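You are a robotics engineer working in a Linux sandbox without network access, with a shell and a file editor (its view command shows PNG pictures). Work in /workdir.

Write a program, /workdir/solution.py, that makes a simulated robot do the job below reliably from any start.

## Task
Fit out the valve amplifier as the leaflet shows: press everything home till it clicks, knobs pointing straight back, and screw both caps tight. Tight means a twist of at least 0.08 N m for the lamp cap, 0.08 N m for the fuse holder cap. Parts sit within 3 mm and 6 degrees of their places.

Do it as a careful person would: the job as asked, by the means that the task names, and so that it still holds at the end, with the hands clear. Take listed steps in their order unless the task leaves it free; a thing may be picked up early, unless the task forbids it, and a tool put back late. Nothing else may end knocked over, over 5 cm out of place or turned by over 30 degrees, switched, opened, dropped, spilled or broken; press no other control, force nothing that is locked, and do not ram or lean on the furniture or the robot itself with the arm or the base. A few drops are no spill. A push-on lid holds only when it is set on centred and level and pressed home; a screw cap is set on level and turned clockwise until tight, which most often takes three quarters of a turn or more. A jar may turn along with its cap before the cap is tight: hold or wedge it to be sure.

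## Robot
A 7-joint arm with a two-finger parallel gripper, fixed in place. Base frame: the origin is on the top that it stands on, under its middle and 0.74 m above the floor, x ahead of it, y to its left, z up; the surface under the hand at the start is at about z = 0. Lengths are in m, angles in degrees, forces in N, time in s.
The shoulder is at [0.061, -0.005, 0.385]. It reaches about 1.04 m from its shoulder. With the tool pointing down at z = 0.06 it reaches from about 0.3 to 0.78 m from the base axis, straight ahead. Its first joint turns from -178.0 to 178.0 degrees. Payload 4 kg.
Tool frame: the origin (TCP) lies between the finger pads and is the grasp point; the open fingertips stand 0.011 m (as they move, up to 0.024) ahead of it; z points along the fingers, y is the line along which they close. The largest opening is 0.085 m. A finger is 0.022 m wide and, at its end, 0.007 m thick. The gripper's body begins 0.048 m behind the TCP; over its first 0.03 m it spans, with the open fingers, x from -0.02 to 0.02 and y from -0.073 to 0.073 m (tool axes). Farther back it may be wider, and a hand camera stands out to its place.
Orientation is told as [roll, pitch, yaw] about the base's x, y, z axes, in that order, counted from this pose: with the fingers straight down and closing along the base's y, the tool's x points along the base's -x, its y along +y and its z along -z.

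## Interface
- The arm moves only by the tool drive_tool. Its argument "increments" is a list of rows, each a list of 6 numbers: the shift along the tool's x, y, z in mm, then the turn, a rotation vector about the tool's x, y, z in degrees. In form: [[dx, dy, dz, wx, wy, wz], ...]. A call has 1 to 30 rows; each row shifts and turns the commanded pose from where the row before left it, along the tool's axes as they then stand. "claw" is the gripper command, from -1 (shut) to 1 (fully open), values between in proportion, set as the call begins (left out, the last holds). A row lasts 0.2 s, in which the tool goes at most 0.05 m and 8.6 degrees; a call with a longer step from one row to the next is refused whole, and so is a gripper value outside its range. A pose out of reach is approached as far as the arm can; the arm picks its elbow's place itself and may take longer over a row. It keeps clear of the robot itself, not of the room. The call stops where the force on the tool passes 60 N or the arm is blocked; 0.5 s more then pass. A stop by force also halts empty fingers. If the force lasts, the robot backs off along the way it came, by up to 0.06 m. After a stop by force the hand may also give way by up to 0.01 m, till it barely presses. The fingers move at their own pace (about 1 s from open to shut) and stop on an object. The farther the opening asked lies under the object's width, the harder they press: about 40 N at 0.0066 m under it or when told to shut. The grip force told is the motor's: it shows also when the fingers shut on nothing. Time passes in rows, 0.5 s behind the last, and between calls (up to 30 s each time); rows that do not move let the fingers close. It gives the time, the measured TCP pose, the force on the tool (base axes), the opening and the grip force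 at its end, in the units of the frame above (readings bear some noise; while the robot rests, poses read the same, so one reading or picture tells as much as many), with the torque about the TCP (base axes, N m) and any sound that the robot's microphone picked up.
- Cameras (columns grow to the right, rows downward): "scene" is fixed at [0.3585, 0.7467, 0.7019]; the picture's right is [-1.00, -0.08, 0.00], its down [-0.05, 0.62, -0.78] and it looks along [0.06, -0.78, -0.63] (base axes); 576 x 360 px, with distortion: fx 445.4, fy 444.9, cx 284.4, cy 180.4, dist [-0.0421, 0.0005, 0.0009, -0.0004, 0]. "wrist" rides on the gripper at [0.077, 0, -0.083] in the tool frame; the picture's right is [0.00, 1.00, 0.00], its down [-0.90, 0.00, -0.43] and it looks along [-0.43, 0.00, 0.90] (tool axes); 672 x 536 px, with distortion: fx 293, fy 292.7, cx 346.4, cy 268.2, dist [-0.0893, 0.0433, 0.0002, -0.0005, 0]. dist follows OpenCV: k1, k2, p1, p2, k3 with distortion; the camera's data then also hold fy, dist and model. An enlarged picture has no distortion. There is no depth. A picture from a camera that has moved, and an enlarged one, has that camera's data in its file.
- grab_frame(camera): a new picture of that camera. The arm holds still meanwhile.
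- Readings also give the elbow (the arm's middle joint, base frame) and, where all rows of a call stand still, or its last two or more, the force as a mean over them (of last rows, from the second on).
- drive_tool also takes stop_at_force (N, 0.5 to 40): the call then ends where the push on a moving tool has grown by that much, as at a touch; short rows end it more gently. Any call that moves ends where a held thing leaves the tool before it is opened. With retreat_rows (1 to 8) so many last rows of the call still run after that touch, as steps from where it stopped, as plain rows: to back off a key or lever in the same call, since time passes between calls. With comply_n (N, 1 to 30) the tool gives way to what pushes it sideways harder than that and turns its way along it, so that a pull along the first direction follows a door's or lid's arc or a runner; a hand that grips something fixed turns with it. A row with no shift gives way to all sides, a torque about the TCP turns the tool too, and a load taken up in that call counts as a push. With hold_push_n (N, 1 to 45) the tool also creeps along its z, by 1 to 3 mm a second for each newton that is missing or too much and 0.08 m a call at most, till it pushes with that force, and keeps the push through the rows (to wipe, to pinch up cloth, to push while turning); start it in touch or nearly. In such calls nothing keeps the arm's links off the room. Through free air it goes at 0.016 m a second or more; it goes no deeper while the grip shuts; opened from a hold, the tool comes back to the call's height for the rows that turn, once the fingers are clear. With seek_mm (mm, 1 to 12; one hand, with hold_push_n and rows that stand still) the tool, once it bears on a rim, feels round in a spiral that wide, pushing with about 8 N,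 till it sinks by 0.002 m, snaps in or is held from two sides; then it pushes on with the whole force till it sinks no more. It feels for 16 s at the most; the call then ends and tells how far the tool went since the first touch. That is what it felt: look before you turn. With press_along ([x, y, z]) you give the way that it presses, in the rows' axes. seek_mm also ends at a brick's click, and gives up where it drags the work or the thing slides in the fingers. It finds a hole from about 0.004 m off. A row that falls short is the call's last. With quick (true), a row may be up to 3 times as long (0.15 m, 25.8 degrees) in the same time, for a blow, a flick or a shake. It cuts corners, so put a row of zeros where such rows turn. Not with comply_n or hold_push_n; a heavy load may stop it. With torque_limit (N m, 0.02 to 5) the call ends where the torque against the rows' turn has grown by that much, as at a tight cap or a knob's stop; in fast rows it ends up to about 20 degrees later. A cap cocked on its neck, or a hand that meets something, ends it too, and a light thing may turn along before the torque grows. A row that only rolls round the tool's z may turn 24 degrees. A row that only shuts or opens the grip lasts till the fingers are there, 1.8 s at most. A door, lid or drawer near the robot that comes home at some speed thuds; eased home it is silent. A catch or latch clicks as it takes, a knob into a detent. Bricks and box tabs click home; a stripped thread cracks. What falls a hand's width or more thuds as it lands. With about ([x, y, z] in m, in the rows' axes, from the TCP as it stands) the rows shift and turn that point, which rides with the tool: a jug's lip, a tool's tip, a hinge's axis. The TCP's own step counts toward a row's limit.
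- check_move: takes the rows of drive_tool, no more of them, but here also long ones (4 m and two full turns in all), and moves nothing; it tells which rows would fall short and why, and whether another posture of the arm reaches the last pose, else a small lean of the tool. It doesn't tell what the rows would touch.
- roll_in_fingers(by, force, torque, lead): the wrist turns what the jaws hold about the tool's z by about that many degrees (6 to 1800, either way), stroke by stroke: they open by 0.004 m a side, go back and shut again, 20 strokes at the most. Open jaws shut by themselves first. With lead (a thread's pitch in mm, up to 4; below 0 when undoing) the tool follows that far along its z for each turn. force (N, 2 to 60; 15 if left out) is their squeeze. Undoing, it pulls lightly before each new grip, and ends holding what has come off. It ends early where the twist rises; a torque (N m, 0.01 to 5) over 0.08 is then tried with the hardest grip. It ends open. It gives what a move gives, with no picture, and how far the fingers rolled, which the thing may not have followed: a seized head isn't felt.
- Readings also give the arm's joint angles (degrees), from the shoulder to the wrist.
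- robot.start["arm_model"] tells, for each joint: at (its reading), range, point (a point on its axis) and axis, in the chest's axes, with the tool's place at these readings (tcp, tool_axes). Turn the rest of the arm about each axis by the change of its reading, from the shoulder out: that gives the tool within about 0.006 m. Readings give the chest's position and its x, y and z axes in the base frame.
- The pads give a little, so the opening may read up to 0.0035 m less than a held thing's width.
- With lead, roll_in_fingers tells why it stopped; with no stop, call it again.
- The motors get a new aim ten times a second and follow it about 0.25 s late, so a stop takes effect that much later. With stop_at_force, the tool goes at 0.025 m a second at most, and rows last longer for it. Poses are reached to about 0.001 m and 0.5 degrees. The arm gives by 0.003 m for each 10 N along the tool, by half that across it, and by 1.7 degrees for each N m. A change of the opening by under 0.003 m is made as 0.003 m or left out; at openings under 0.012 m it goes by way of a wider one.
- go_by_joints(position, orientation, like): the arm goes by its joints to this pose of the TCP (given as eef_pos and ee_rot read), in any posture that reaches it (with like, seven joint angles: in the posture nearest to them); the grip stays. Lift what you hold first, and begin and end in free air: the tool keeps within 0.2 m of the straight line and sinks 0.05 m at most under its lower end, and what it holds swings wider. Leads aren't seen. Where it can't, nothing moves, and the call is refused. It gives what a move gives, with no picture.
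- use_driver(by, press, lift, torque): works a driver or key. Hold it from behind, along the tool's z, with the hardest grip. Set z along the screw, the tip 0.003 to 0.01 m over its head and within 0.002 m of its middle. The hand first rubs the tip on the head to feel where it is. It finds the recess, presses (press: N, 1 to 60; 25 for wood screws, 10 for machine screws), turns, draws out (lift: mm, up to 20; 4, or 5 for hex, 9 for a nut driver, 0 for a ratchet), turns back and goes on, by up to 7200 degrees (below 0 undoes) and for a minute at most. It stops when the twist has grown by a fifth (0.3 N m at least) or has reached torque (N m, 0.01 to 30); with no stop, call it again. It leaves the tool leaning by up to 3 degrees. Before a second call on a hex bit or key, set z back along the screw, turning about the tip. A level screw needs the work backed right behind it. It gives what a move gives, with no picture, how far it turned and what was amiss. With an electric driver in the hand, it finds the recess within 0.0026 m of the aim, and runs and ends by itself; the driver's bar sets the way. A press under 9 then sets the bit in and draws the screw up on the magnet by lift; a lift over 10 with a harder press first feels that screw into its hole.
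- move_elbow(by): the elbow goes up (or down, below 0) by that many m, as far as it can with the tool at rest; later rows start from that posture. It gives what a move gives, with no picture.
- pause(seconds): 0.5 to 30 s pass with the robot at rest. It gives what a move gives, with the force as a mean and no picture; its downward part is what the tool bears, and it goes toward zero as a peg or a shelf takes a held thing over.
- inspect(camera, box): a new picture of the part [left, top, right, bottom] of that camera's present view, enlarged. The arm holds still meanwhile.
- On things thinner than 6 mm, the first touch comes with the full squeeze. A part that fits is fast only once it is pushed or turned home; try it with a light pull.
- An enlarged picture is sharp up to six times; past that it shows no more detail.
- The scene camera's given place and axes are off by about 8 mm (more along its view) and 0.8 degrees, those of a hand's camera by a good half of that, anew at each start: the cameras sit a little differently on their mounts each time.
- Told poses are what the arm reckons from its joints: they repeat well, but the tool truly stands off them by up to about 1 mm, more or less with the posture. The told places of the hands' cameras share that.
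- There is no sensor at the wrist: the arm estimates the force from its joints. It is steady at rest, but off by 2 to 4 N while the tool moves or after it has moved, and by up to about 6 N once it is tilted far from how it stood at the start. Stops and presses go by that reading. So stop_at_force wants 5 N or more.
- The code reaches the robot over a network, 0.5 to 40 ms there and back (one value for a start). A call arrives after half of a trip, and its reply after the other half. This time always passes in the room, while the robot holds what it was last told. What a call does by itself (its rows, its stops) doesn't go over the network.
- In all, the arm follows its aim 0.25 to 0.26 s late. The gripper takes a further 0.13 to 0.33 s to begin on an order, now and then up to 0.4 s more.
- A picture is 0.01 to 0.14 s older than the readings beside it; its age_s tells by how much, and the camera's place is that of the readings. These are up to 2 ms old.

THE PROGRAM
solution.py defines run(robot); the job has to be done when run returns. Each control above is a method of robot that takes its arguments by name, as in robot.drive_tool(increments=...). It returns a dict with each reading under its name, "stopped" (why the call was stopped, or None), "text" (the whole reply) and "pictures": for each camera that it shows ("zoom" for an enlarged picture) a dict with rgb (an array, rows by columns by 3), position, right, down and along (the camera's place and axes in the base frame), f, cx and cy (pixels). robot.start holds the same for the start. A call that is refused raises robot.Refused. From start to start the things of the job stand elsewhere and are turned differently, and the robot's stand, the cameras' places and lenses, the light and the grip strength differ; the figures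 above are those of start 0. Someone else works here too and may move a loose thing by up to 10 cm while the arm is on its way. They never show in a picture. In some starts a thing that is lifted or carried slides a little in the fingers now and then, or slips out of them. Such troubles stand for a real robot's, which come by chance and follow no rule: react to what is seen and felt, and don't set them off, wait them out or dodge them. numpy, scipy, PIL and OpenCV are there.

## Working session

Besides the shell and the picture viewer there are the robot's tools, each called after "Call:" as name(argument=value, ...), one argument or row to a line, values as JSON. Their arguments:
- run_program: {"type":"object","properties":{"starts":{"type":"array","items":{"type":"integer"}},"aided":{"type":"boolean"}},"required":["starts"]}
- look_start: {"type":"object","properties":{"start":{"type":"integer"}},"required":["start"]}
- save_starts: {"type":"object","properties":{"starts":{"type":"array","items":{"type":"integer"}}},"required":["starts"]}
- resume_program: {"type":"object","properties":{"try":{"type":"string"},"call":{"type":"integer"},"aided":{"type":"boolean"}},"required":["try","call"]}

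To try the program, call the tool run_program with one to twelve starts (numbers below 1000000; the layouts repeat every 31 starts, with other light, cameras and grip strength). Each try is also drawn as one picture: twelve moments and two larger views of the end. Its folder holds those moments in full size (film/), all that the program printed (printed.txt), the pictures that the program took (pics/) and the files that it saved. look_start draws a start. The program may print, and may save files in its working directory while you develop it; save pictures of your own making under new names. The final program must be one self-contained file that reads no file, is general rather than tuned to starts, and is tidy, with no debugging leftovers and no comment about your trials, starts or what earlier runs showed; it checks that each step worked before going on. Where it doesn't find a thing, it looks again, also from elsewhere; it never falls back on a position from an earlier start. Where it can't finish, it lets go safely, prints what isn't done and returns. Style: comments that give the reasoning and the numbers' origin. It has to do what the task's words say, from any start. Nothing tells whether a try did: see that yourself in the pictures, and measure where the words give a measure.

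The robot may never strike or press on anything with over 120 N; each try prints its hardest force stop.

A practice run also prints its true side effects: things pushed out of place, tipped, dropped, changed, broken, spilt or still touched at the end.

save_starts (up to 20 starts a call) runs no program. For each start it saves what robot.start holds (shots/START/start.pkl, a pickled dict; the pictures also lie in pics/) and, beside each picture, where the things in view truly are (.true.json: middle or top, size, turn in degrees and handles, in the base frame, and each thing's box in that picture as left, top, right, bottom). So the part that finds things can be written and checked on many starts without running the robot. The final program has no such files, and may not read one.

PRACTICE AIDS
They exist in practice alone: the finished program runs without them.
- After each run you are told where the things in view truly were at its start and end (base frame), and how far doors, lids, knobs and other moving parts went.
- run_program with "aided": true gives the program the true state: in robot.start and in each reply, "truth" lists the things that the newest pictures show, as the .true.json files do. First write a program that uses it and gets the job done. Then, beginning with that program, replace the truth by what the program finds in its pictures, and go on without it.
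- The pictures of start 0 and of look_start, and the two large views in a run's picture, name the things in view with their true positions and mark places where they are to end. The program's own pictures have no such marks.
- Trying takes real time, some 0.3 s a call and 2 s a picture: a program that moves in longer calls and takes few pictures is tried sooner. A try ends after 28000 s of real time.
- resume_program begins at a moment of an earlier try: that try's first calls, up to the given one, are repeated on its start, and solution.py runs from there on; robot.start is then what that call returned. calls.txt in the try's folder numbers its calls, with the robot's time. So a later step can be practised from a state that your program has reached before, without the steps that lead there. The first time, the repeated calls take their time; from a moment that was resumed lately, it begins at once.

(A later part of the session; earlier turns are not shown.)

```bash
cd /workdir; cat src/50_* src/55_* src/60_*
```

```text
# --------------------------------------------------------------------------------------
# Driving the arm
# --------------------------------------------------------------------------------------

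FULLY_OPEN = 0.085
STILL = [0.0] * 6


class Arm:
    """The robot's controls in terms of poses. All poses are in the frame that the wrist camera's
    told places are in; the tool's readings stand off that by a small constant, which is added."""

    def __init__(self, robot):
        self.robot, self.reading = robot, robot.start
        self.calibration = Calibration()
        self.offset = np.zeros(3)
        self.offset = (Picture(robot.start["pictures"]["wrist"], self.calibration, FULLY_OPEN).tool.pos
                       - self.tool.pos)
        self.lens = robot.start["pictures"]["wrist"]
        self.clicks = 0

    @property
    def tool(self):
        rot = Rotation.from_euler("xyz", self.reading["ee_rot"], degrees=True).as_matrix()
        return Pose(self.reading["eef_pos"] + self.offset, rot @ POINTING_DOWN)

    @property
    def joints(self):
        return np.array(self.reading["joint angles"], float)

    @property
    def width(self):
        return float(self.reading["width"])

    def is_at(self, pose):
        """Whether a free move has got there, but for what the next one makes up."""
        return norm(self.tool.pos - pose.pos) < 8 * MM and norm(rotvec_of(self.tool.rot.T @ pose.rot)) < 4

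    def ask(self, control, **arguments):
        reply = getattr(self.robot, control)(**arguments)
        self.clicks += any(sound in str(reply.get("heard")) for sound in ("snap", "click"))
        return reply

    def call(self, control, **arguments):
        self.reading = self.ask(control, **arguments)
        if "left the tool" in (self.reading["stopped"] or ""):
            raise Dropped("the part slipped out of the fingers", self.tool.pos)
        return self.reading

    def follow(self, poses, rest=0, **options):
        """Drives through the poses, one row each. Returns why it was stopped, or None.
        Rows count from the measured pose, so whatever the last move left over is made up."""
        steps = [a.inverse() @ b for a, b in zip([self.tool, *poses], poses)]
        rows = [[*map(float, step.pos / MM), *map(float, rotvec_of(step.rot))] for step in steps]
        rows += [STILL] * rest
        for first in range(0, len(rows), 30):
            stopped = self.call("drive_tool", increments=rows[first:first + 30], **options)["stopped"]
            if stopped:
                return stopped
        return None

    def glide(self, goal, step=0.03, **options):
        """Drives straight to a pose in rows of at most `step`."""
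        return self.follow(list(straight_way(self.tool, goal, step)), **options)

    def settle(self, goal, within=0.35 * MM):
        """The joints stick and slip by up to 1 mm, so steer out what a move left over."""
        for _ in range(4):
            if norm((goal.pos - self.tool.pos) * [1, 1, 0.5]) < within:
                break
            self.follow([self.tool.toward(goal, 0.8)], rest=1)

    def set_posture(self, goal, q):
        """Goes to a pose by the joints, which unlike rows also sets the elbow and the wrist.
        Tells whether the arm found a way."""
        angles = Rotation.from_matrix(goal.rot @ POINTING_DOWN).as_euler("xyz", degrees=True)
        try:
            return not self.call("go_by_joints", position=(goal.pos - self.offset).tolist(),
                                 orientation=angles.tolist(), like=q.tolist())["stopped"]
        except self.robot.Refused:
            return False

    def open_to(self, width):
        self.follow([], rest=1, claw=float(np.clip(2 * width / FULLY_OPEN - 1, -1, 1)))

    def push_down(self, force, poses=(), rest=0, **options):
        """Bears straight down with this force, at rest or while following the poses."""
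        along = (-UP @ self.tool.rot).tolist()
        return self.follow(poses, rest, hold_push_n=force, press_along=along, **options)

    def picture(self):
        data = self.ask("grab_frame", camera="wrist")["pictures"]["wrist"]
        return Picture(data, self.calibration, self.width)

    def pixels(self, points, tool):
        """Where points lie in the wrist camera's picture at tool poses, distortion aside."""
        local = (tool @ CAMERA_MOUNT @ self.calibration.mount_error).inverse().place(points)
        xy = local[..., :2] / np.maximum(local[..., 2:], 1e-3)
        return xy * self.lens["f"] + [self.lens["cx"], self.lens["cy"]]

    def close_up(self, point, radius, margin=3 * MM):
        """An enlarged picture of the ball about a point."""
        camera = self.tool @ CAMERA_MOUNT
        rim = point + radius * np.vstack([camera.rot.T[:2], -camera.rot.T[:2]])
        middle = np.array([self.lens["cx"], self.lens["cy"]])
        xy = (self.pixels(rim, self.tool) - middle) / self.lens["f"]
        r2 = np.minimum(dot(xy, xy), 2)[:, None]
        px = middle + self.lens["f"] * xy * (1 + self.lens["dist"][0] * r2 + self.lens["dist"][1] * r2 ** 2)
        size = np.array(self.lens["rgb"].shape[1::-1])
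        # Past six times an enlarged picture shows no more detail.
        half = size / 2 * np.clip((np.ptp(px, axis=0) / size).max(), 1 / 6, 0.9)
        middle = np.clip((px.min(0) + px.max(0)) / 2, half, size - half)
        box = np.round(np.r_[middle - half, middle + half]).astype(int).tolist()
        data = self.ask("inspect", camera="wrist", box=box)["pictures"]["zoom"]
        return Picture(data, self.calibration, self.width, margin)


# --------------------------------------------------------------------------------------
# What is known of the bench
# --------------------------------------------------------------------------------------

# The robot's own foot plate, its column, and the post on the plate.
ROBOT_STAND = [Box(Pose(), (-90, -133, 0), (123, 215, 103)), Rod(Pose(), 60, 0, 62, 0, 460),
               Rod(Pose(), -30, 170, 45, 0, 900)]
SQUARE = 0.03


class Bench:
    def __init__(self):
        self.level = 0.0  # height of the bench top
        self.poses = {}   # of the fixtures found so far
        self.leaflet = None  # its pose, once found
        self.parts = []   # all known parts, but for one in the hand
        self.clutter = []  # solids for whatever else lies about
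        self.bare = set()  # the squares of a grid of side SQUARE where the bare bench top was seen

    def row(self):
        """The chassis's frame, turned about if need be so that y points away from the robot."""
        chassis = self.poses[CHASSIS]
        facing = chassis.local(SHOULDER)[1] < 0
        return chassis if facing else chassis @ HALF_TURN

    def leaflet_room(self):
        """The space in which the leaflet may stand, for all that is known so far."""
        if self.leaflet:
            return leaflet_solid(self.leaflet, 8)
        if CHASSIS in self.poses:
            return Box(self.row() @ Pose([0, 0.11, 0]) @ LEAFLET_FACE, (-370, 0, 0), (370, 150, 320))
        return self.all_below(280)

    def part_solids(self, *without):
        return [solid for part in self.parts if part not in without for solid in part.kind.solids(part.pose)]

    def things(self, *without):
        """The solids of the fixtures and of the parts."""
        return ([solid for fixture, pose in self.poses.items() for solid in fixture.solids(pose)]
                + self.part_solids(*without))

    def solids(self, *without):
        return [self.all_below(0), self.leaflet_room()] + ROBOT_STAND + self.things(*without)

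    def slabs(self):
        """The solids whose level tops things can rest on."""
        return [self.all_below(0)] + [box for fixture, pose in self.poses.items() for box in fixture.slabs(pose)]

    def all_below(self, height):
        return Box(Pose([0, 0, self.level]), (-2000, -2000, -500), (2000, 2000, height))

    def ground(self, points):
        """The height of the face that something would rest on at these places."""
        height = np.full(np.shape(points)[:-1], self.level)
        for box in self.slabs():
            over = (np.abs(box.pose.local(points)) <= box.half)[..., :2].all(-1)
            height = np.where(over, np.maximum(height, box.top), height)
        return height

    def lay_down(self, kind, middle, yaw):
        """The pose in which a part comes to rest on its side, its top toward `yaw`: of all slopes,
        the one that brings its middle lowest. That also covers one that hangs over an edge."""
        heights = np.arange(0.01, kind.length, 0.5)
        along, slopes = (heights - kind.length / 2) * MM, np.arange(-25, 25.1, 0.5)
        line, radii = middle + np.outer(along, heading(yaw)), kind.firm_radius_at(heights) * MM
        below = self.ground(line)
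        needed = below + radii
        for share in (-0.7, -0.35, 0.35, 0.7):  # its flank may rest on a low step, though not on a wall
            step = self.ground(line + np.outer(share * radii, heading(yaw + 90)))
            needed = np.where(step < below + radii, np.maximum(needed, step + radii * np.sqrt(1 - share ** 2)), needed)
        lift = (needed - np.outer(np.tan(np.radians(slopes)), along)).max(1) + 2e-6 * np.abs(slopes)
        rot = about(UP, yaw) @ about(Y, 90 - slopes[lift.argmin()])
        return Pose([*middle[:2], lift.min()], rot) @ Pose([0, 0, -kind.length / 2 * MM])

    def place(self, seat, height):
        """The pose of a part in a seat, its foot at this height (mm) and its x to the back."""
        return self.poses[seat.fixture] @ level_pose(*np.array([*seat.at, height]) * MM, 90.0)

    def loose(self, kind):
        return [part for part in self.parts if part.kind is kind and not part.seat]

    def occupant(self, seat):
        return next((part for part in self.parts if part.seat is seat), None)

    def vacant(self, seat):
        point = self.place(seat, seat.mouth + 3).pos
        return all(part.kind.shape(part.pose).distance(point) > seat.kind.radius * MM for part in self.parts)

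    def move(self, fixture, pose):
        """Notes a fixture's newly measured pose. What is on it has gone along with it."""
        if fixture in self.poses:
            old = self.poses[fixture]
            for part in self.parts:
                if (np.abs(old.local(part.middle)[:2]) < np.array(fixture.size) / 2 * MM).all():
                    part.pose = pose @ old.inverse() @ part.pose
        self.poses[fixture] = pose


# --------------------------------------------------------------------------------------
# Getting about, and looking
# --------------------------------------------------------------------------------------

TRAVEL_GAP = 14 * MM  # fast rows cut corners by some millimetres
# Heights (mm) that are kept above whatever is known: carried parts go low, since they may slip,
# but over a shield on the tray; looks stay over the valves in the rack, known yet or not.
CARRY_FLOOR, LOOK_FLOOR = 62, 100
HIGH_UP = 0.36  # of the TCP: the whole hand is then above the leaflet


def stacked(poses):
    return Pose(np.concatenate([p.pos.reshape(-1, 3) for p in poses]),
                np.concatenate([p.rot.reshape(-1, 3, 3) for p in poses]))


def straight_way(start, goal, step=0.01):
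    rows = max(norm(goal.pos - start.pos) / step, norm(rotvec_of(start.rot.T @ goal.rot)) / 7, 1)
    return start.toward(goal, np.linspace(0, 1, int(np.ceil(rows)) + 1)[1:])


def joint_way(q_start, q_goal):
    """Tool poses, a row apart, that all joints turning evenly would give."""
    fine = tool_pose(np.linspace(q_start, q_goal, 61))
    turned = norm(rotvec_of(np.swapaxes(fine.rot[:-1], 1, 2) @ fine.rot[1:]))
    rows = 60 * max(norm(np.diff(fine.pos, axis=0)).max() / 0.042, turned.max() / 7.5)
    return tool_pose(np.linspace(q_start, q_goal, int(rows) + 2)[1:])


class Mover:
    """Moves the hand, and what it holds, through free air."""

    def __init__(self, arm, bench):
        self.arm, self.bench = arm, bench
        self.load = None  # the part in the hand; its pose is in the tool's frame

    def balls(self):
        hand = hand_balls(round(self.arm.width, 3))
        if self.load is None:
            return hand
        load = self.load.kind.balls.copy()
        load[..., :3] = self.load.pose.place(load[..., :3])
        return np.concatenate([hand, load])

    def gaps(self, poses, floor=0):
        solids = self.bench.solids() + self.bench.clutter + [self.bench.all_below(floor)]
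        return clearance(solids, poses, self.balls(), 2 * TRAVEL_GAP)

    def travel(self, goal, q_goal=None, floor=CARRY_FLOOR):
        """Goes to a pose, in the nearest posture or else in the handiest. An arm that has wound
        itself into a joint's stop is set afresh, high above everything, and tries again from there."""
        arm = self.arm
        for q in (posture(goal, arm.joints)[0] if q_goal is None else q_goal, posture(goal)[0]):
            if self.cross_over(goal, q, floor):
                return
        self.rise(HIGH_UP)
        side = bearing(arm.tool.pos + goal.pos - 2 * SHOULDER)
        high = Pose([*(SHOULDER + 0.4 * heading(side))[:2], HIGH_UP], about(UP, side + 180) @ POINTING_DOWN)
        if not self.cross_over(high, posture(high)[0], floor) and arm.tool.pos[2] > HIGH_UP - 0.1:
            arm.set_posture(high, posture(high)[0])
        if not self.cross_over(goal, posture(goal)[0], floor):
            raise Trouble("the arm did not arrive")

    def find_way(self, goal, q_goal, floor):
        """The lowest way that is clear, as the pose to go up to, the poses across, and the pose and
        posture to come down from; or None. Either end rises only as far as it can."""
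        arm = self.arm
        first, last = (arm.tool, arm.joints), (goal, q_goal)
        widest, way = TRAVEL_GAP / 4, None
        for height in np.arange(min(arm.tool.pos[2], goal.pos[2]), 0.55, 0.03):
            first = self.perch(arm.tool, arm.joints, height) or first
            last = self.perch(goal, q_goal, height) or last
            across = joint_way(first[1], last[1])
            if (gap := self.gaps(across, floor).min()) > widest + MM:
                widest, way = gap, (first[0], across, *last)
            if widest > TRAVEL_GAP - MM:
                break
        return way

    def cross_over(self, goal, q_goal, floor):
        """Goes up, across and down. Tells whether it arrived."""
        arm = self.arm
        if not (np.isfinite(posture(goal)[1]) and (way := self.find_way(goal, q_goal, floor))):
            return False
        lifted, across, above, q_above = way
        self.drive([*straight_way(arm.tool, lifted, 0.03), *across[:-1], above])
        # Under rows the elbow and the wrist drift; go_by_joints puts them back.
        if np.abs(arm.joints - q_above).max() > 20 or not arm.is_at(above):
            sink = TRAVEL_GAP - self.gaps(joint_way(arm.joints, q_above)).min()
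            if sink > 0 and (higher := self.perch(goal, q_goal, above.pos[2] + sink + 0.02)):
                self.rise(arm.tool.pos[2] + sink + 0.02)
                above, q_above = higher
            arm.set_posture(above, q_above)
        if arm.is_at(above) and not (norm(above.pos - goal.pos) < 1e-6 and arm.is_at(goal)):
            self.drive(list(straight_way(arm.tool, goal, 0.03)))
        return arm.is_at(goal)

    def perch(self, pose, q, height):
        """A pose over this one and at least this high, with a clear, straight way between the two,
        and its posture; or None. The wrist must not come too near the shoulder, so a leaning tool
        is righted, or drawn outward, as far as need be."""
        rise, righting = max(height - pose.pos[2], 0), rotvec_of(least_turn(pose.axis, -UP))
        outward = unit((pose.pos - WRIST_TO_TCP * pose.axis - SHOULDER) * [1, 1, 0])
        for out, share in itertools.product((0, 0.4, 0.8), (0, 0.3, 0.6, 1)):
            over = Pose(pose.pos + rise * UP + out * min(rise, 0.2) * outward, turn(share * righting) @ pose.rot)
            way = straight_way(pose, over, 0.03)
            q_way, costs = posture(way, q)
            if np.isfinite(costs).all() and np.abs(np.diff([q, *q_way], axis=0)).max() < 60:
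                gaps = self.gaps(stacked([pose, way]))
                if gaps.min() > min(gaps[0], TRAVEL_GAP) - 2 * MM:
                    return over, q_way[-1]
        return None

    def drive(self, poses):
        if "force" in (self.arm.follow(poses) or ""):
            raise Trouble("the hand met something on its way", self.arm.tool.pos)

    def rise(self, height=0.16):
        """Goes up till the TCP is at least this high."""
        arm = self.arm
        if arm.tool.pos[2] < height:
            over = self.perch(arm.tool, arm.joints, height)
            arm.glide(over[0] if over else arm.tool.shifted(UP * (height - arm.tool.pos[2])), 0.02)

    def look(self, point, distance, directions, spins=range(0, 360, 15), dips=(-24, -14, -4)):
        """Brings the camera to the handiest of the given directions from a point, aimed at it.
        `spins` turn the camera about its line of sight. `dips` put the point that many degrees
        below the picture's middle; the fingers begin at +12."""
        directions = unit(np.reshape(directions, (-1, 3)))
        which, spin, dip = grid(range(len(directions)), spins, dips)
        away = directions[which.astype(int)]
        camera = Pose(point + distance * away, frame_along(away) @ about(UP, spin)
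                      @ POINTING_DOWN @ about(UP, 90.0) @ about(X, dip))
        tools = camera @ CAMERA_MOUNT.inverse()
        q, cost = posture(tools, self.arm.joints)
        cost = cost + np.where(self.gaps(tools, LOOK_FLOOR) < TRAVEL_GAP + 2 * MM, np.inf, 0)
        best = cost.argmin()
        if not np.isfinite(cost[best]):
            raise Trouble("no place to look from")
        self.travel(tools[best], q[best], LOOK_FLOOR)
        self.arm.call("pause", seconds=0.5)  # a picture is older than its readings


def slanted(slant, bearings):
    """Unit vectors that lean from the upright toward these bearings."""
    slant = np.radians(slant)
    return np.sin(slant) * heading(np.asarray(bearings, float)) + np.cos(slant) * UP
```

```bash
cd /workdir; cat src/65_*
```

```text
# --------------------------------------------------------------------------------------
# Choosing how to hold a part
# --------------------------------------------------------------------------------------

SPINS = np.arange(0, 360, 15.0)  # of the hand about a part's axis
PAD_HALF, PAD_DEPTH = 11, 28     # mm of a finger's pad that are used
LEAST_MARGIN = 2 * MM            # between a part and each open finger
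LEAST_GAP = 0.8 * MM             # between the hand and anything else
AWKWARD = 20.0                   # the cost of a move that is worth avoiding; an easy one costs 1 to 5


@dataclass
class Grips:
    """Ways to hold a kind of part: the tool's pose in the part's frame before any spin about its
    axis, the width held, and a cost that is 0 for a perfectly firm and sure grip."""
    pose: Pose
    width: np.ndarray
    cost: np.ndarray

    def __getitem__(self, index):
        return Grips(self.pose[index], self.width[index], self.cost[index])

    def tools(self, pose):
        """Tool poses (grip, spin) on a part at this pose."""
        return (pose @ Pose(rot=about(UP, SPINS)))[None] @ self.pose[:, None]

    @property
    def tilt(self):
        return angle_between(self.pose.axis, -UP)


@functools.cache
def side_grips(kind):
    """Grips across the part's width. The hand tilts about the line along which the fingers close:
    at 0 it comes over the part's top, at 90 from the side."""
    step = np.clip(kind.radius / 3.5, 1.2, 4)
    tilts = np.r_[0, np.outer((1, -1), [8, 15, 22, 30, 37, 45, 52, 60, 68, *range(75, 180, 15)]).ravel()]
    tilt, out, up = grid(tilts, step * np.arange(-6, 7),
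                         np.arange(0, kind.length + 8, max(step, kind.length / 16)))
    rot, tip = POINTING_DOWN @ about(Y, tilt), np.stack([out, 0 * out, up], -1)
    # How far each point of the part's axis lies inside the pad's outline.
    heights = np.arange(0.25, kind.length, 0.5)
    across, _, ahead = np.moveaxis((np.outer(heights, UP) - tip[:, None]) @ rot, -1, 0)
    inset = np.minimum(PAD_HALF - np.abs(across), -ahead)
    radii = kind.firm_radius_at(heights)
    half = np.sqrt(np.maximum(radii ** 2 - np.minimum(inset + 0.7, 0) ** 2, 0)).max(1)
    touching = (inset > 0.8) & (-ahead < PAD_DEPTH) & (radii > half[:, None] - 0.45)
    contact, deepest = 0.5 * touching.sum(1), np.where(touching, inset, 0).max(1)
    off_middle = np.abs((touching @ heights) / np.maximum(touching.sum(1), 1) / kind.length - 0.55)
    cost = (2.5 * np.maximum(0, 1 - contact / min(1.3 * kind.radius + 3, 16)) ** 2
            + 2 * np.maximum(0, 1 - deepest / min(kind.radius, 7)) ** 2 + 1.5 * off_middle)
    width = np.round(2 * half) * MM
    grips = Grips(Pose(tip * MM, rot) @ Pose(-np.outer(tip_reach(width), UP)), width, cost)
    grips = grips[(contact >= 2.5) & (half > kind.radius - 2.3)]  # never by the pins
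    # The part's far end must not meet the knuckles.
    return grips[hand_gaps(kind.solids(Pose()), grips.pose, grips.width + 5 * MM, MM) > 0]


@functools.cache
def end_grips(kind):
    """Grips from end to end, for a part that lies too close to other things to be taken by its sides.
    The fingers may stand off its middle and skewed to it, as long as both ends stay on the pads."""
    aside, skew, spin, depth = grid((0, -2, 2, -4, 4, -6, 6), (0, -7, 7, -13, 13), (0, SPINS[1] / 2), (0.35, 0.6))
    off = np.abs(aside) + kind.length / 2 * np.abs(np.sin(np.radians(skew)))
    width = np.full(len(aside), kind.length * MM)
    pose = (Pose([0, 0, kind.length / 2 * MM], about(UP, spin) @ about(X, 90.0) @ about(UP, skew))
            @ Pose(np.stack([aside * MM, 0 * aside, depth * kind.radius * MM - tip_reach(width)], -1)))
    cost = 30 / kind.radius - 1 + off / 6 - depth  # a slim part's round end slips off its pad
    return Grips(pose, width, cost)[(off < PAD_HALF - 2) & (width < FULLY_OPEN - 3 * MM)]


def saddles(part):
    """Tool poses at which the tips of the half-open fingers rest astride a lying part, and their
    opening. Leaning sideways by more than a little would roll the part out from under them."""
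    kind = part.kind
    width = round(1.2 * kind.radius) * MM
    share, pitch, roll, flip = grid((0.35, 0.5, 0.65), (0, -15, 15), (0, -7, 7), (0, 180))
    over = (np.sqrt(kind.radius ** 2 - (width / 2 / MM) ** 2) + PAD_HALF * np.abs(np.sin(np.radians(pitch)))) * MM
    crest = Pose(part.pose.place(np.outer(share, UP) * kind.length * MM),
                 about(UP, bearing(part.pose.axis) + flip) @ about(X, roll))
    return crest @ Pose(np.outer(over, UP), POINTING_DOWN @ about(Y, pitch)) @ Pose(-UP * tip_reach(width)), width


def hand_gaps(solids, tools, widths, enough, hopeless=0.0):
    gaps = np.zeros(len(tools))
    for width in np.unique(widths.round(3)):
        use = widths.round(3) == width
        gaps[use] = clearance(solids, tools[use], hand_balls(min(width, FULLY_OPEN)), enough, hopeless)
    return gaps


def tilt_cost(tilt):
    """A hand that comes from above presses best and leaves the part straightest."""
    return (tilt / 40) ** 2


def askew(tools):
    """How far from level the line is along which the fingers close."""
    return np.abs(angle_between(tools.rot[..., 1], UP) - 90)


@dataclass
class Goal:
    """Where to let go of a part."""
    pose: Pose
    cost: float = 0.0
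    seat: Seat = None  # the hole or shaft that it goes into or onto, if any

    @property
    def keyed(self):
        """Whether the part's turn about its own axis matters."""
        return self.seat is not None and self.seat.kind is KNOB


@dataclass
class Transfer:
    part: Part
    grip: Pose  # the tool in the part's frame
    width: float
    goals: list
    cost: float
    drag: np.ndarray = None  # the shift, if the part is dragged instead of lifted


class Planner:
    def __init__(self, bench):
        self.bench = bench
        self.failed = []  # tool poses at which a grasp went wrong
        self.detours = 0  # moves made for the present seat that did not end there

    def rate(self, tools, widths, *without, margin=LEAST_MARGIN):
        """The cost of having the hand at these poses (any array shape), open and shut."""
        bench, shape = self.bench, tools.pos.shape[:-1]
        tools, widths = stacked([tools]), np.broadcast_to(widths, shape).ravel()
        cost = np.where(tools.axis[:, 2] < -0.3, 0.0, np.inf)  # at most 72 degrees from upright
        solids = bench.solids(*without)
        slabs = [s for s in solids if isinstance(s, Box) and s.top < tools.pos[:, 2].min() - 5 * MM]
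        others = [s for s in solids if s not in slabs]

        def add(costs):
            use = np.flatnonzero(np.isfinite(cost))
            if len(use):
                cost[use] += costs(tools[use], widths[use])

        def nearness(solids, opened, ample, weight, least=LEAST_GAP):
            def costs(tools, widths):
                gaps = hand_gaps(solids, tools, widths + opened, ample, least)
                return np.where(gaps < least, np.inf, weight * np.minimum(1 - gaps / ample, 3) ** 2)
            return costs

        add(nearness(slabs, 0, 3 * MM, 1))
        add(nearness(others, 2 * margin, 7 * MM, 3))
        for over in (0, 0.045):  # the hand comes from above
            add(lambda tools, _: posture(tools.shifted(UP * over))[1] / 2)
        add(nearness(others, 0, 2 * MM, 0))
        # Clutter is known only roughly, and rather too large, so some overlap merely costs.
        add(nearness(bench.clutter, 2 * margin, 6 * MM, 1, least=-18 * MM))
        for pose in self.failed:
            alike = (norm(tools.pos - pose.pos) < 12 * MM) & (dot(tools.rot, pose.rot).sum(-1) > 2.85)
            cost += 3 * alike
        return cost.reshape(shape)

    def placings(self, grips, goal, *without):
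        """Tool poses (grip, spin) that bring a part to a goal, and their costs."""
        tools = grips.tools(goal.pose)
        return tools, (self.rate(tools, grips.width[:, None], *without) + goal.cost
                       + tilt_cost(angle_between(tools.axis, -UP)) + (askew(tools) / 10) ** 2)

    def transfer(self, part, goals, grips, limit, ignoring=None):
        """The cheapest way to take a part to one of the goals, or None if all cost over the limit."""
        if not goals or not self.liftable(part, ignoring):
            return None
        floor = grips.cost + min(goal.cost for goal in goals)
        if all(Part(part.kind, goal.pose).upright for goal in goals):
            floor = floor + tilt_cost(grips.tilt)
        best, order, size = None, np.argsort(floor), 400 if part.lying else 60
        for first in range(0, len(order), size):
            if floor[order[first]] > limit - 0.8:
                break
            batch, least = grips[order[first:first + size]], floor[order[first:first + size]]
            picks = batch.tools(part.pose)
            pick, sound = np.full(picks.pos.shape[:2], np.inf), askew(picks) < 36
            if sound.any():
                pick[sound] = self.rate(picks[sound], (batch.width[:, None] + 0 * SPINS)[sound], part, ignoring)
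            pick += (askew(picks) / 20) ** 2 + tilt_cost(1.5 * np.maximum(angle_between(picks.axis, -UP) - 40, 0))
            for goal in goals:
                use = np.flatnonzero(pick.min(1) + least < limit)
                use = use[np.argsort((pick.min(1) + least)[use])[:60]]
                if len(use):
                    place = self.placings(batch[use], goal, part, ignoring)[1]
                    total = (pick[use] + batch.cost[use, None]
                             + (place if goal.keyed else place.min(1, keepdims=True)))
                    grip, spin = np.unravel_index(total.argmin(), total.shape)
                    if total[grip, spin] < limit:
                        limit = total[grip, spin]
                        best = Transfer(part, part.pose.inverse() @ picks[use[grip], spin],
                                        batch.width[use[grip]], goals, limit)
        return best

    def liftable(self, part, ignoring):
        """Whether no other part lies over this one."""
        others = [solid for other in self.bench.parts if other not in (part, ignoring) and other.lying
                  for solid in other.kind.solids(other.pose)]
        gaps = clearance(others, part.pose.shifted(np.outer(np.arange(0, 30, 4) * MM, UP)), part.kind.balls)
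        return gaps.min() > min(gaps[0], 0) - 1.5 * MM

    def placing(self, load, width, goals):
        """The best of the goals for the part in the hand, and the tool's pose there."""
        grip = Grips(load.pose.inverse()[None], np.array([width]), np.zeros(1))
        options = []
        # Fingers that reach deeper than planned touch down first, and the part drops the rest.
        raised = [Goal(goal.pose.shifted(UP * 2.5 * MM), goal.cost + 2) for goal in goals if not goal.seat]
        for goal in goals + raised:
            tools, cost = self.placings(grip, goal)
            spin = 0 if goal.keyed else cost[0].argmin()
            options.append((cost[0, spin], goal, tools[0, spin]))
        cost, goal, tool = min(options, key=lambda option: option[0], default=(np.inf, None, None))
        if not np.isfinite(cost):
            raise Trouble(f"the {load.kind.name} cannot be put there as it is held")
        return goal, tool

    def seat_goals(self, seat):
        """A part that drops into its hole by itself may be let go once a fifth of it is in."""
        heights = [seat.snug if seat.kind in CAPS else seat.home]
        if seat.kind in SLIM:
            heights += list(np.arange(seat.home + 2, seat.mouth - seat.kind.length / 5, 2))
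        return [Goal(self.bench.place(seat, z), 0.1 * (z - heights[0]), seat) for z in heights]

    def standing_goals(self, part):
        """Places to stand a part on. The more slender it is, the better a hole in its store is."""
        kind, bench = part.kind, self.bench
        holes = [seat for seat in STORES if seat.kind is kind and seat.mouth > seat.home
                 and seat.fixture in bench.poses and bench.vacant(seat)]
        return ([goal for seat in holes[:2] for goal in self.seat_goals(seat)[::2]]
                + [Goal(Pose(point), kind.length / kind.radii[0] / 5) for point in self.free_places(part)])

    def lying_goals(self, part):
        """Places to lay a part on, turned so that it is easy to take and stand up afterwards."""
        poses = [self.bench.lay_down(part.kind, point, yaw)
                 for point in self.free_places(part) for yaw in range(0, 360, 30)]
        slanting = Pose([0, 0, 0.6 * part.kind.length * MM], POINTING_DOWN @ about(Y, np.array([45.0, -45.0])))
        grips = Grips(slanting @ Pose([0, 0, -0.033]), np.full(2, 2 * part.kind.radius * MM), np.zeros(2))
        goals = []
        for pose in poses:
            tools = grips.tools(pose)
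            cost = self.rate(tools[askew(tools) < 5], grips.width[0], part).min()
            goals.append(Goal(pose, min(cost, 10)))
        return sorted(goals, key=lambda goal: goal.cost)[:5]

    def free_places(self, part, count=3):
        """Open, level places within easy reach, the nearest to the part first."""
        bench = self.bench
        points = np.array([(*np.multiply(square, SQUARE), bench.level) for square in bench.bare]).reshape(-1, 3)
        room = distance_to(bench.solids(part)[1:] + bench.clutter, points + UP * 6 * MM)
        reach = norm((points - SHOULDER)[:, :2])
        # Keep a hand's breadth from where no bench was seen: that may be its edge.
        inland = (norm(points[:, None] - points) < 2.2 * SQUARE).sum(1) >= 11
        cost = norm(points - part.middle) + 4 * np.maximum(0, 0.07 - room) + 2 * np.abs(reach - 0.42)
        cost[(room < 0.035) | ~inland] = np.inf
        places = []
        while len(places) < count and np.isfinite(cost).any():
            places.append(points[cost.argmin()])
            cost[norm(points - places[-1]) < 0.05] = np.inf
        return places

    def next_transfer(self, seat, limit):
        """The next move toward filling a seat: straight there, or by way of a place where the part
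        is easier to take. The latter is charged for the further moves that it needs."""
        best, parts = None, sorted(self.bench.loose(seat.kind), key=lambda part: not part.upright)
        for part in parts:
            if part.upright or seat.kind is not KNOB:  # else its pointer cannot be seen
                best = self.transfer(part, self.seat_goals(seat), side_grips(part.kind), limit) or best
                limit = best.cost if best else limit
        for part in parts:
            if limit > 4 and (detour := self.detour(part, limit)):
                best, limit = detour, detour.cost
        return best

    def detour(self, part, limit, ignoring=None):
        """The cheapest move to a handier place, or None. The charge grows with each such move made,
        the least for standing a part up, so that the part doesn't go round in circles."""
        best, standing, laying = None, 2.5 + (4 if part.upright else 1.5) * self.detours, 4 + 4 * self.detours
        for goals, grips, charge in ((self.standing_goals, side_grips, standing),
                                     (self.lying_goals, side_grips, laying), (self.lying_goals, end_grips, laying)):
            if limit > charge + 1 and (part.lying or grips is side_grips):
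                found = self.transfer(part, goals(part), grips(part.kind), limit - charge, ignoring)
                if found:
                    found.cost += charge
                    best, limit = found, found.cost
        return self.drag(part, limit, ignoring, laying + 5.5) or best

    def drag(self, part, limit, ignoring, charge, ample=20 * MM):
        """The cheapest way to drag a lying part out of a tight place, or None."""
        bench, bottom = self.bench, part.middle[2] - part.kind.radius * MM
        if not part.lying or limit < charge + 1 or not self.liftable(part, ignoring):
            return None
        walls = [solid for solid in bench.solids(part, ignoring) + bench.clutter
                 if not isinstance(solid, Box) or solid.top > bottom + 2 * MM]
        shifts = heading(np.arange(0, 360, 10))[:, None] * np.arange(0, 0.13, 0.005)[:, None]
        room = clearance(walls, part.pose.shifted(shifts.reshape(-1, 3)), part.kind.balls, ample)
        room = room.reshape(shifts.shape[:2])
        # It must not be pressed against anything or go over an edge, and has to gain room.
        level = np.abs(bench.ground(part.middle + shifts) - bottom) < 3 * MM
        passable = np.minimum.accumulate(level & (room > min(room[0, 0], 0) - MM), 1)
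        sideways = norm(np.cross(unit(shifts), part.pose.axis))
        costs = np.where(passable & (room > room[0, 0] + 8 * MM),
                         charge + 10 * norm(shifts) + 4 * (1 - room / ample) ** 2 + 2 * sideways ** 2, np.inf)
        tools, width = saddles(part)
        best = None
        for k in np.argsort(costs, None)[:15]:
            shift = shifts.reshape(-1, 3)[k]
            if costs.flat[k] < limit:
                way = tools[None].shifted(np.linspace(0, 1, 6)[:, None, None] * shift)
                total = (costs.flat[k] + self.rate(way, width, part, ignoring, margin=0).max(0)
                         + tilt_cost(2 * angle_between(tools.axis, -UP)) + askew(tools) / 7)
                if total.min() < limit:
                    limit = total.min()
                    best = Transfer(part, part.pose.inverse() @ tools[total.argmin()], width, [], limit, shift)
        return best

    def clearing_transfer(self, kind):
        """A move that takes away a neighbour which keeps the hand from a part of this kind."""
        loose = [part for part in self.bench.parts if not part.seat]
        for part in self.bench.loose(kind):
            for other in sorted(loose, key=lambda other: norm(other.middle - part.middle))[1:4]:
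                if norm(other.middle - part.middle) < 0.1 and self.detour(part, AWKWARD - 3, other):
                    if transfer := self.detour(other, AWKWARD):
                        return transfer
        return None

    def stroke(self, part, wanted):
        """The best grip for turning a seated part clockwise by up to `wanted` degrees at a time:
        the tool's pose at the stroke's start, the width held and the stroke's angle."""
        grips = side_grips(part.kind)
        grips = grips[(grips.tilt < 40) & (grips.cost < grips.cost.min() + 0.7)]
        grips = grips[np.argsort(grips.cost + tilt_cost(grips.tilt) / 4)[:250]]
        tools = grips.tools(part.pose)
        cost = self.rate(tools, grips.width[:, None], part) + (grips.cost + tilt_cost(grips.tilt))[:, None]
        q = posture(tools)[0]
        smooth = np.abs(q - np.roll(q, 1, 1)).max(-1) < 45  # no change of posture to the next spin
        worst, options = cost, []
        for steps in range(1, int(wanted / SPINS[1]) + 1):
            worst = np.maximum(worst, np.roll(cost, steps, 1))
            worst[~np.roll(smooth, steps - 1, 1)] = np.inf
            grip, spin = np.unravel_index(worst.argmin(), worst.shape)
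            sweep = steps * SPINS[1]
            options.append((worst[grip, spin] + 4 * wanted / sweep, tools[grip, spin], grips.width[grip], sweep))
        cost, *best = min(options, key=lambda option: option[0])
        if not np.isfinite(cost):
            raise Trouble(f"the hand cannot turn the {part.kind.name}")
        return best
```

```bash
cd /workdir; cat src/70_* src/90_*
```

```text
# --------------------------------------------------------------------------------------
# Surveying the bench
# --------------------------------------------------------------------------------------

CALIBRATED, FIXTURE_SEEN = 0.55, 0.42  # shares of edges that tell a true fit from a chance one
WORTH_A_LOOK = 0.04  # the score below which a rough sighting is a chance one
CLOSE_RADIUS = 0.125  # of the ball that a close-up of an area takes in: a whole tray
# Large parts are sought first, so that they are not taken for small ones.
SEARCH_ORDER = (RECTIFIER, POWER, SHIELD, PREAMP, LAMP_CAP, KNOB, FUSE_CAP, BULB, FUSE)


class Surveyor:
    """Keeps the bench's record true to what the wrist camera sees."""

    def __init__(self, mover):
        self.mover, self.arm, self.bench = mover, mover.arm, mover.bench

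    def find_chassis(self):
        """Finds the chassis from high up, calibrates the camera on it, and finds the leaflet."""
        bench = self.bench
        for side in (15, 55, -25, 95, -65):
            middle = SHOULDER * [1, 1, 0] + 0.3 * heading(side)
            with contextlib.suppress(Trouble):
                self.mover.look(middle, 0.62, slanted(5, side), dips=[-12])
            overview = self.arm.picture()
            pose, support = search_fixture([overview], CHASSIS, Plan(middle, 0.45, 3 * MM), bench.level)
            if support > FIXTURE_SEEN:
                bench.move(CHASSIS, pose)
                if pictures := self.calibrate():
                    bench.leaflet = search_leaflet([overview] + pictures, bench.row()) or bench.leaflet
                    return
        raise Trouble("the chassis was not found")

    def calibrate(self):
        """Rolling the tool shows the camera's offset across it, leaning shows the offset along it.
        Gives the pictures taken, or None if they don't agree."""
        bench, row, pictures = self.bench, self.bench.row(), []
        for along, slant, side, roll in ((-60, 30, 180, -100), (0, 10, 0, -100), (60, 30, 0, 0),
                                         (0, 22, -90, 0), (-60, 30, 180, 100), (60, 25, 0, 100)):
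            point = row.place(np.array([along, -15, CHASSIS.top]) * MM)
            sides = row.yaw + side + np.array([0, -30, 30, -60, 60])
            spins = bearing(point - SHOULDER) + 180 + roll + np.array([0, -20, 20, -40, 40])
            with contextlib.suppress(Trouble):
                self.mover.look(point, 0.28, slanted(slant, sides), spins)
                pictures.append(self.arm.picture())
        if len(pictures) < 4:
            return None
        mount_error, pose, support = calibrate(pictures, bench.poses[CHASSIS], bench.part_solids())
        if support < CALIBRATED:
            return None
        bench.move(CHASSIS, pose)
        bench.level = pose.pos[2]
        plate = np.vstack([picture.colours(CHASSIS.face(pose)) for picture in pictures])
        self.arm.calibration.mount_error = mount_error
        self.arm.calibration.plate_rgb = tuple(np.median(plate, 0))
        return pictures

    def views(self, point, radius, distance, slant, bearings, wide=True):
        """Wide pictures and close-ups of the ball about a point, from each of the bearings."""
        wides, closes = [], []
        for side in bearings:
            try:
                self.mover.look(point, distance, slanted(slant, side + np.array([0, -20, 20])))
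            except Dropped:
                raise
            except Trouble:
                continue
            wides += [self.arm.picture()] if wide else []
            closes.append(self.arm.close_up(point, radius))
        return wides, closes

    def missing(self):
        """How many parts of each kind are not accounted for."""
        known = self.bench.parts + [self.mover.load] * bool(self.mover.load)
        return (collections.Counter(seat.kind for seat in SEATS)
                - collections.Counter(part.kind for part in known))

    def places(self):
        """Where to look for things: beside the chassis's ends, on it, and then all around it."""
        for fixture, x in ((RACK, -0.32), (TRAY, 0.32)):
            yield self.bench.poses[fixture].pos if fixture in self.bench.poses else self.bench.row().place([x, 0, 0])
        for x, y in ((0, 0), (0.5, -0.1), (-0.5, -0.1), (0.3, -0.22), (-0.3, -0.22), (0.3, 0.25), (-0.3, 0.25)):
            point = self.bench.row().place([x, y, 0])
            out = (point - SHOULDER) * [1, 1, 0]
            yield point + unit(out) * max(0, 0.25 - norm(out))  # nearer, the arm hides too much

    def search(self, first=None, needed=None, side=45):
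        """Looks at one area after another till a part of the needed kind is known, or all parts."""
        areas = []
        for point in itertools.chain([] if first is None else [first], self.places()):
            if areas and (not self.missing() or self.bench.loose(needed)):
                break
            if all(norm((point - plan.middle)[:2]) > 0.05 for _, plan in areas):
                areas += self.study(point, side)
            if RACK in self.bench.poses and TRAY in self.bench.poses:
                self.find_strays([area for area in areas if area[0]])
                areas = [([], plan) for _, plan in areas]

    def study(self, point, side):
        """Looks at an area from four sides, beginning with this one, and checks the fixtures and the
        parts that belong there. Gives a list of the areas looked at: their pictures and their plans."""
        bench = self.bench
        point = np.r_[point[:2], bench.level + 0.015]
        wide, close = self.views(point, CLOSE_RADIUS, 0.31, 19, bench.row().yaw + side + np.arange(0, 360, 90))
        plan = Plan(point, 0.26, 2 * MM)
        if len(wide) < 2:
            return []
        moved = [fixture for fixture in (CHASSIS, RACK, TRAY) if self.locate(fixture, plan, wide, close)]
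        for part in [part for part in bench.parts if not part.seat]:
            pictures = sharpest(close, part.middle)
            if len(pictures) > 2 and not self.confirm(part, pictures, lean=2):
                bench.parts.remove(part)
        for fixture in (RACK, TRAY):
            if fixture in bench.poses and norm((bench.poses[fixture].pos - point)[:2]) < 0.05:
                self.check_store(fixture, close)
        areas = [(wide + close, plan)]
        for fixture in moved:
            if norm((bench.poses[fixture].pos - point)[:2]) >= 0.05:
                areas += self.study(bench.poses[fixture].pos, side)
        return areas

    def locate(self, fixture, plan, wide, close):
        """Updates a fixture's pose if the pictures should show it. Tells whether it is newly there."""
        bench, old = self.bench, self.bench.poses.get(fixture)
        if old and norm((old.pos - plan.middle)[:2]) > 0.12 + max(fixture.size) / 2 * MM:
            return False
        others = [solid for other, pose in bench.poses.items() if other is not fixture
                  for solid in other.solids(pose)] + bench.part_solids()
        pose, support = fit_fixture(wide, fixture, old, others) if old else (None, 0)
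        anew = support < FIXTURE_SEEN or face_share(wide, fixture, pose) < 0.4
        if anew:
            pose, support = search_fixture(wide, fixture, plan, bench.level, others)
            if support < FIXTURE_SEEN:
                if fixture is CHASSIS:
                    self.find_chassis()
                return False
            if old and abs(wrap(pose.yaw - old.yaw)) > 90:  # the outline is alike both ways round
                pose = pose @ HALF_TURN
        if norm((pose.pos - plan.middle)[:2]) < 0.05:
            pose = fit_fixture(close, fixture, pose, others, shift=1)[0]
        bench.move(fixture, pose)
        return anew

    def check_store(self, fixture, pictures):
        """Looks for missing parts where they are kept. On first sight these also show which way
        round the fixture stands."""
        bench, trials = self.bench, []
        first_sight = not any(part.kind is seat.kind for part in bench.parts
                              for seat in STORES if seat.fixture is fixture)
        for pose in [bench.poses[fixture], bench.poses[fixture] @ HALF_TURN][:1 + first_sight]:
            bench.poses[fixture] = pose
            seats = [seat for seat in STORES
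                     if seat.fixture is fixture and self.missing()[seat.kind] and bench.vacant(seat)]
            # Parts lean a little in their holes, the slimmer the more.
            trials.append((pose, [fit_part(pictures, seat.kind, bench.place(seat, seat.home), bench.things(),
                                           lean=0.3 + (seat.mouth - seat.home) / seat.kind.radius)
                                  for seat in seats]))
        bench.poses[fixture], sightings = max(trials, key=lambda trial: sum(s.score for s in trial[1]))
        for sighting in sorted(sightings, key=lambda s: -s.certainty):
            # Fits to empty places in a store stay under 0.15, those to parts in them reach 0.4.
            if sighting.certainty > 0.28 and self.missing()[sighting.part.kind]:
                bench.parts.append(sighting.part)
                self.read_pointer(sighting.part, pictures)

    def find_strays(self, areas):
        """Finds missing parts anywhere in the areas, then notes what else lies there."""
        bench = self.bench
        for kind in SEARCH_ORDER:
            if not self.missing()[kind]:
                continue
            sightings = [s for area in areas for s in TintMap(*area, bench).sightings(kind)]
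            for sighting in sorted(sightings, key=lambda s: -s.score)[:self.missing()[kind] + 2]:
                taken = distance_to(bench.part_solids(), sighting.part.middle) < 0
                if self.missing()[kind] and sighting.score > WORTH_A_LOOK and not taken:
                    self.examine(sighting.part)
        for pictures, plan in areas:
            tint_map = TintMap(pictures, plan, bench)
            bench.clutter = [old for old in bench.clutter if norm(old.plan.middle - plan.middle) > 0.1]
            bench.clutter.append(Clutter(tint_map))
            bench.bare |= tint_map.bare()

    def close_views(self, part):
        """Close-ups of a part toward both its ends and from its side, or else from higher up,
        till three show it clear of the cloth."""
        along = bearing(part.pose.axis) if part.lying else self.bench.row().yaw
        pictures, hull = [], part.pose.place(part.kind.hull)
        for slant, side in ((35, 0), (35, 90), (35, 180), (35, 270), (16, 290), (16, 160), (16, 70), (16, 0)):
            if sum(picture.veiled(hull).mean() < 0.3 for picture in pictures) < 3:
                pictures += self.views(part.middle, 0.02 + part.kind.length / 2 * MM, 0.29 - slant * MM,
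                                       slant, [along + side], wide=False)[1]
        return pictures

    def examine(self, part):
        """Takes close looks at what may be a part, and notes it if it is one."""
        pictures, others, sighting = self.close_views(part), self.bench.things(), Sighting(part, 0, 0)
        for _ in range(2):  # from a poor start, the fit needs a second round
            if sighting.certainty < 0.6:
                sighting = fit_either_way(pictures, part.kind, sighting.part.pose, self.bench, others, thorough=True)
        if sighting.certainty > 0.46 and len(pictures) > 1:  # a plug in the cable case reaches 0.42
            part = sighting.part
            if part.kind.hole:
                part.pose = max(part.pose, end_for_end(part.kind, part.pose),
                                key=lambda pose: hole_shown(pictures, part.kind, pose, others))
            self.bench.parts.append(part)
            self.read_pointer(part, pictures)

    def check_seat(self, seat):
        """Notes a part that has got into its seat unseen, as by slipping out of the fingers there."""
        bench = self.bench
        pictures = self.close_views(Part(seat.kind, bench.place(seat, seat.snug)))
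        sighting = max((fit_part(pictures, seat.kind, bench.place(seat, height), bench.things(), 1, 1.5, 2)
                        for height in np.arange(seat.home, seat.snug + 8, 3)), key=lambda s: s.score)
        if sighting.sure:
            sighting.part.seat = seat
            bench.parts.append(sighting.part)
            self.read_pointer(sighting.part, pictures)

    def confirm(self, part, pictures, **spreads):
        """Whether the pictures show a known part about where it should be; refines its pose if so."""
        sighting = fit_part(pictures, part.kind, part.pose, self.bench.things(part), **spreads)
        if sighting.sure:
            part.pose = sighting.part.pose
            self.read_pointer(part, pictures)
        return sighting.sure

    def glance(self, part, **spreads):
        """The same from where the hand is or, if something stands in the way, from where nothing does.
        A part that isn't seen from several sides either is struck from the record."""
        points = part.pose.place(part.kind.hull)
        points, others = points[points[:, 2] > part.middle[2]], self.bench.things(part)
        if in_sight(others, points, (self.arm.tool @ CAMERA_MOUNT).pos).mean() < 0.6:
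            ways = np.vstack([slanted(slant, range(0, 360, 30)) for slant in (10, 25)])
            shares = np.array([in_sight(others, points, part.middle + 0.25 * way).mean() for way in ways])
            self.mover.look(part.middle, 0.25, ways[shares > shares.max() - 0.1], dips=[-14])
        picture = self.arm.close_up(part.middle, 0.015 + part.kind.length / 2 * MM)
        if not (self.confirm(part, [picture], **spreads)
                or self.confirm(part, self.close_views(part), shift=3, rise=1, lean=3, swing=8)):
            self.bench.parts.remove(part)
            raise Trouble(f"the {part.kind.name} is not where it should be", part.middle)

    @staticmethod
    def read_pointer(part, pictures):
        if part.kind is KNOB:
            poses = (along_pointer(picture, part.pose) for picture in sharpest(pictures, part.top))
            part.pose = next(filter(None, poses), part.pose)


# --------------------------------------------------------------------------------------
# The job
# --------------------------------------------------------------------------------------

POINTER_WITHIN = 5.0  # degrees: the task's 6, less the error of measuring


class Job:
    MOST_MOVES = 24  # for one seat, retries included

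    def __init__(self, robot):
        self.arm, self.bench = Arm(robot), Bench()
        self.mover, self.planner = Mover(self.arm, self.bench), Planner(self.bench)
        self.surveyor = Surveyor(self.mover)
        self.handler = Handler(self.surveyor, self.planner)
        self.plans = []  # functions that give the goals for the part in the hand, try by try
        self.done = []

    def run(self):
        self.surveyor.find_chassis()
        self.surveyor.search()
        for seat in SEATS:
            self.fill(seat)
            self.done.append(seat)

    def fill(self, seat):
        """Makes one move after another till the seat's part is in it and fast."""
        trouble, self.planner.failed, self.planner.detours = None, [], 0
        for _ in range(self.MOST_MOVES):
            try:
                if trouble:
                    last, trouble = trouble, None
                    self.recover(last, seat)
                elif self.mover.load:
                    self.unload()
                elif part := self.bench.occupant(seat):
                    if self.fasten(part):
                        return
                else:
                    self.fetch(seat)
            except Trouble as error:
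                print(f"{seat.kind.name}: {error}")
                trouble = error
                if isinstance(error, Dropped):
                    self.mover.load = None
        raise Hopeless(f"gave up on the {seat.kind.name}")

    def recover(self, trouble, seat):
        if not self.mover.load and self.arm.width < 0.06:
            self.mover.rise()
            self.arm.open_to(FULLY_OPEN)
        if self.mover.load:
            self.handler.measure_held()
        if trouble.place is None:
            return
        at_seat = norm((trouble.place - self.bench.place(seat, 0).pos)[:2]) < 0.07
        if at_seat and self.surveyor.missing()[seat.kind] and not self.bench.occupant(seat):
            self.mover.rise()
            self.surveyor.check_seat(seat)
            if self.bench.occupant(seat):
                return
        self.surveyor.search(trouble.place, seat.kind)

    def fetch(self, seat):
        for side in (45, 0, 22):  # each search looks from other sides
            if not self.bench.loose(seat.kind):
                self.surveyor.search(needed=seat.kind, side=side)
        if not self.bench.loose(seat.kind):
            raise Hopeless(f"no {seat.kind.name} is to be seen")
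        planner = self.planner
        transfer = (planner.next_transfer(seat, AWKWARD) or planner.clearing_transfer(seat.kind)
                    or planner.next_transfer(seat, 2 * AWKWARD))
        if not transfer:
            raise Trouble(f"the fingers cannot get at the {seat.kind.name}", self.bench.loose(seat.kind)[0].middle)
        if transfer.goals:
            self.handler.pick(transfer)
            self.plans = [lambda: transfer.goals]
            if transfer.goals[0].seat is seat:  # a second try, wherever the chassis may be by then
                self.plans.append(lambda: planner.seat_goals(seat))
            else:
                planner.detours += 1
        else:
            self.handler.drag(transfer)

    def unload(self):
        """Puts the held part where it was meant to go. If that has failed, the part may have been
        misjudged, so it is put down anywhere and examined afresh."""
        if self.plans:
            self.handler.put(self.plans.pop(0)())
        else:
            held = self.handler.held()
            part = self.handler.put(self.planner.standing_goals(held) + self.planner.lying_goals(held))
            self.bench.parts.remove(part)
            self.surveyor.examine(part)

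    def fasten(self, part):
        """Does the next thing that a seated part needs; tells whether it needs no more."""
        seat, handler = part.seat, self.handler
        if seat.kind in CAPS:
            if not handler.screw_tight(part):
                raise Trouble("the cap does not get tight")
        elif seat.snug > seat.home and not part.clicked:
            handler.press_on_top(part)
            if not part.clicked:  # it counts as loose again, so it is taken out and set in anew
                part.seat = None
                raise Trouble(f"the {seat.kind.name} does not click", part.middle)
        else:
            return self.check_pointer(part) if seat.kind is KNOB else True
        part.pose = Pose(self.bench.place(seat, seat.home).pos, part.pose.rot)
        if seat.kind is KNOB or not part.clicked:
            self.surveyor.glance(part, shift=0.5, rise=1)
        return seat.kind in CAPS

    def check_pointer(self, part):
        """A knob that points amiss counts as loose again, so that it is pulled off and put on anew."""
        if abs(wrap(self.bench.place(part.seat, 0).yaw - part.pose.yaw)) > POINTER_WITHIN:
            part.seat, part.clicked = None, False
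        return part.clicked

    def finish(self):
        """Leaves nothing in the hand, and the hand well clear."""
        self.plans = []
        for step in (self.unload, self.handler.put_down_here):
            if self.mover.load:
                with contextlib.suppress(Trouble):
                    step()
        with contextlib.suppress(Trouble):
            self.mover.rise(0.25)
        for seat in SEATS:
            if seat not in self.done:
                print(f"not done: the {seat.kind.name} at {seat.at}")


def run(robot):
    job = Job(robot)
    try:
        job.run()
    except (Trouble, Hopeless) as trouble:
        print(trouble)
    job.finish()
```

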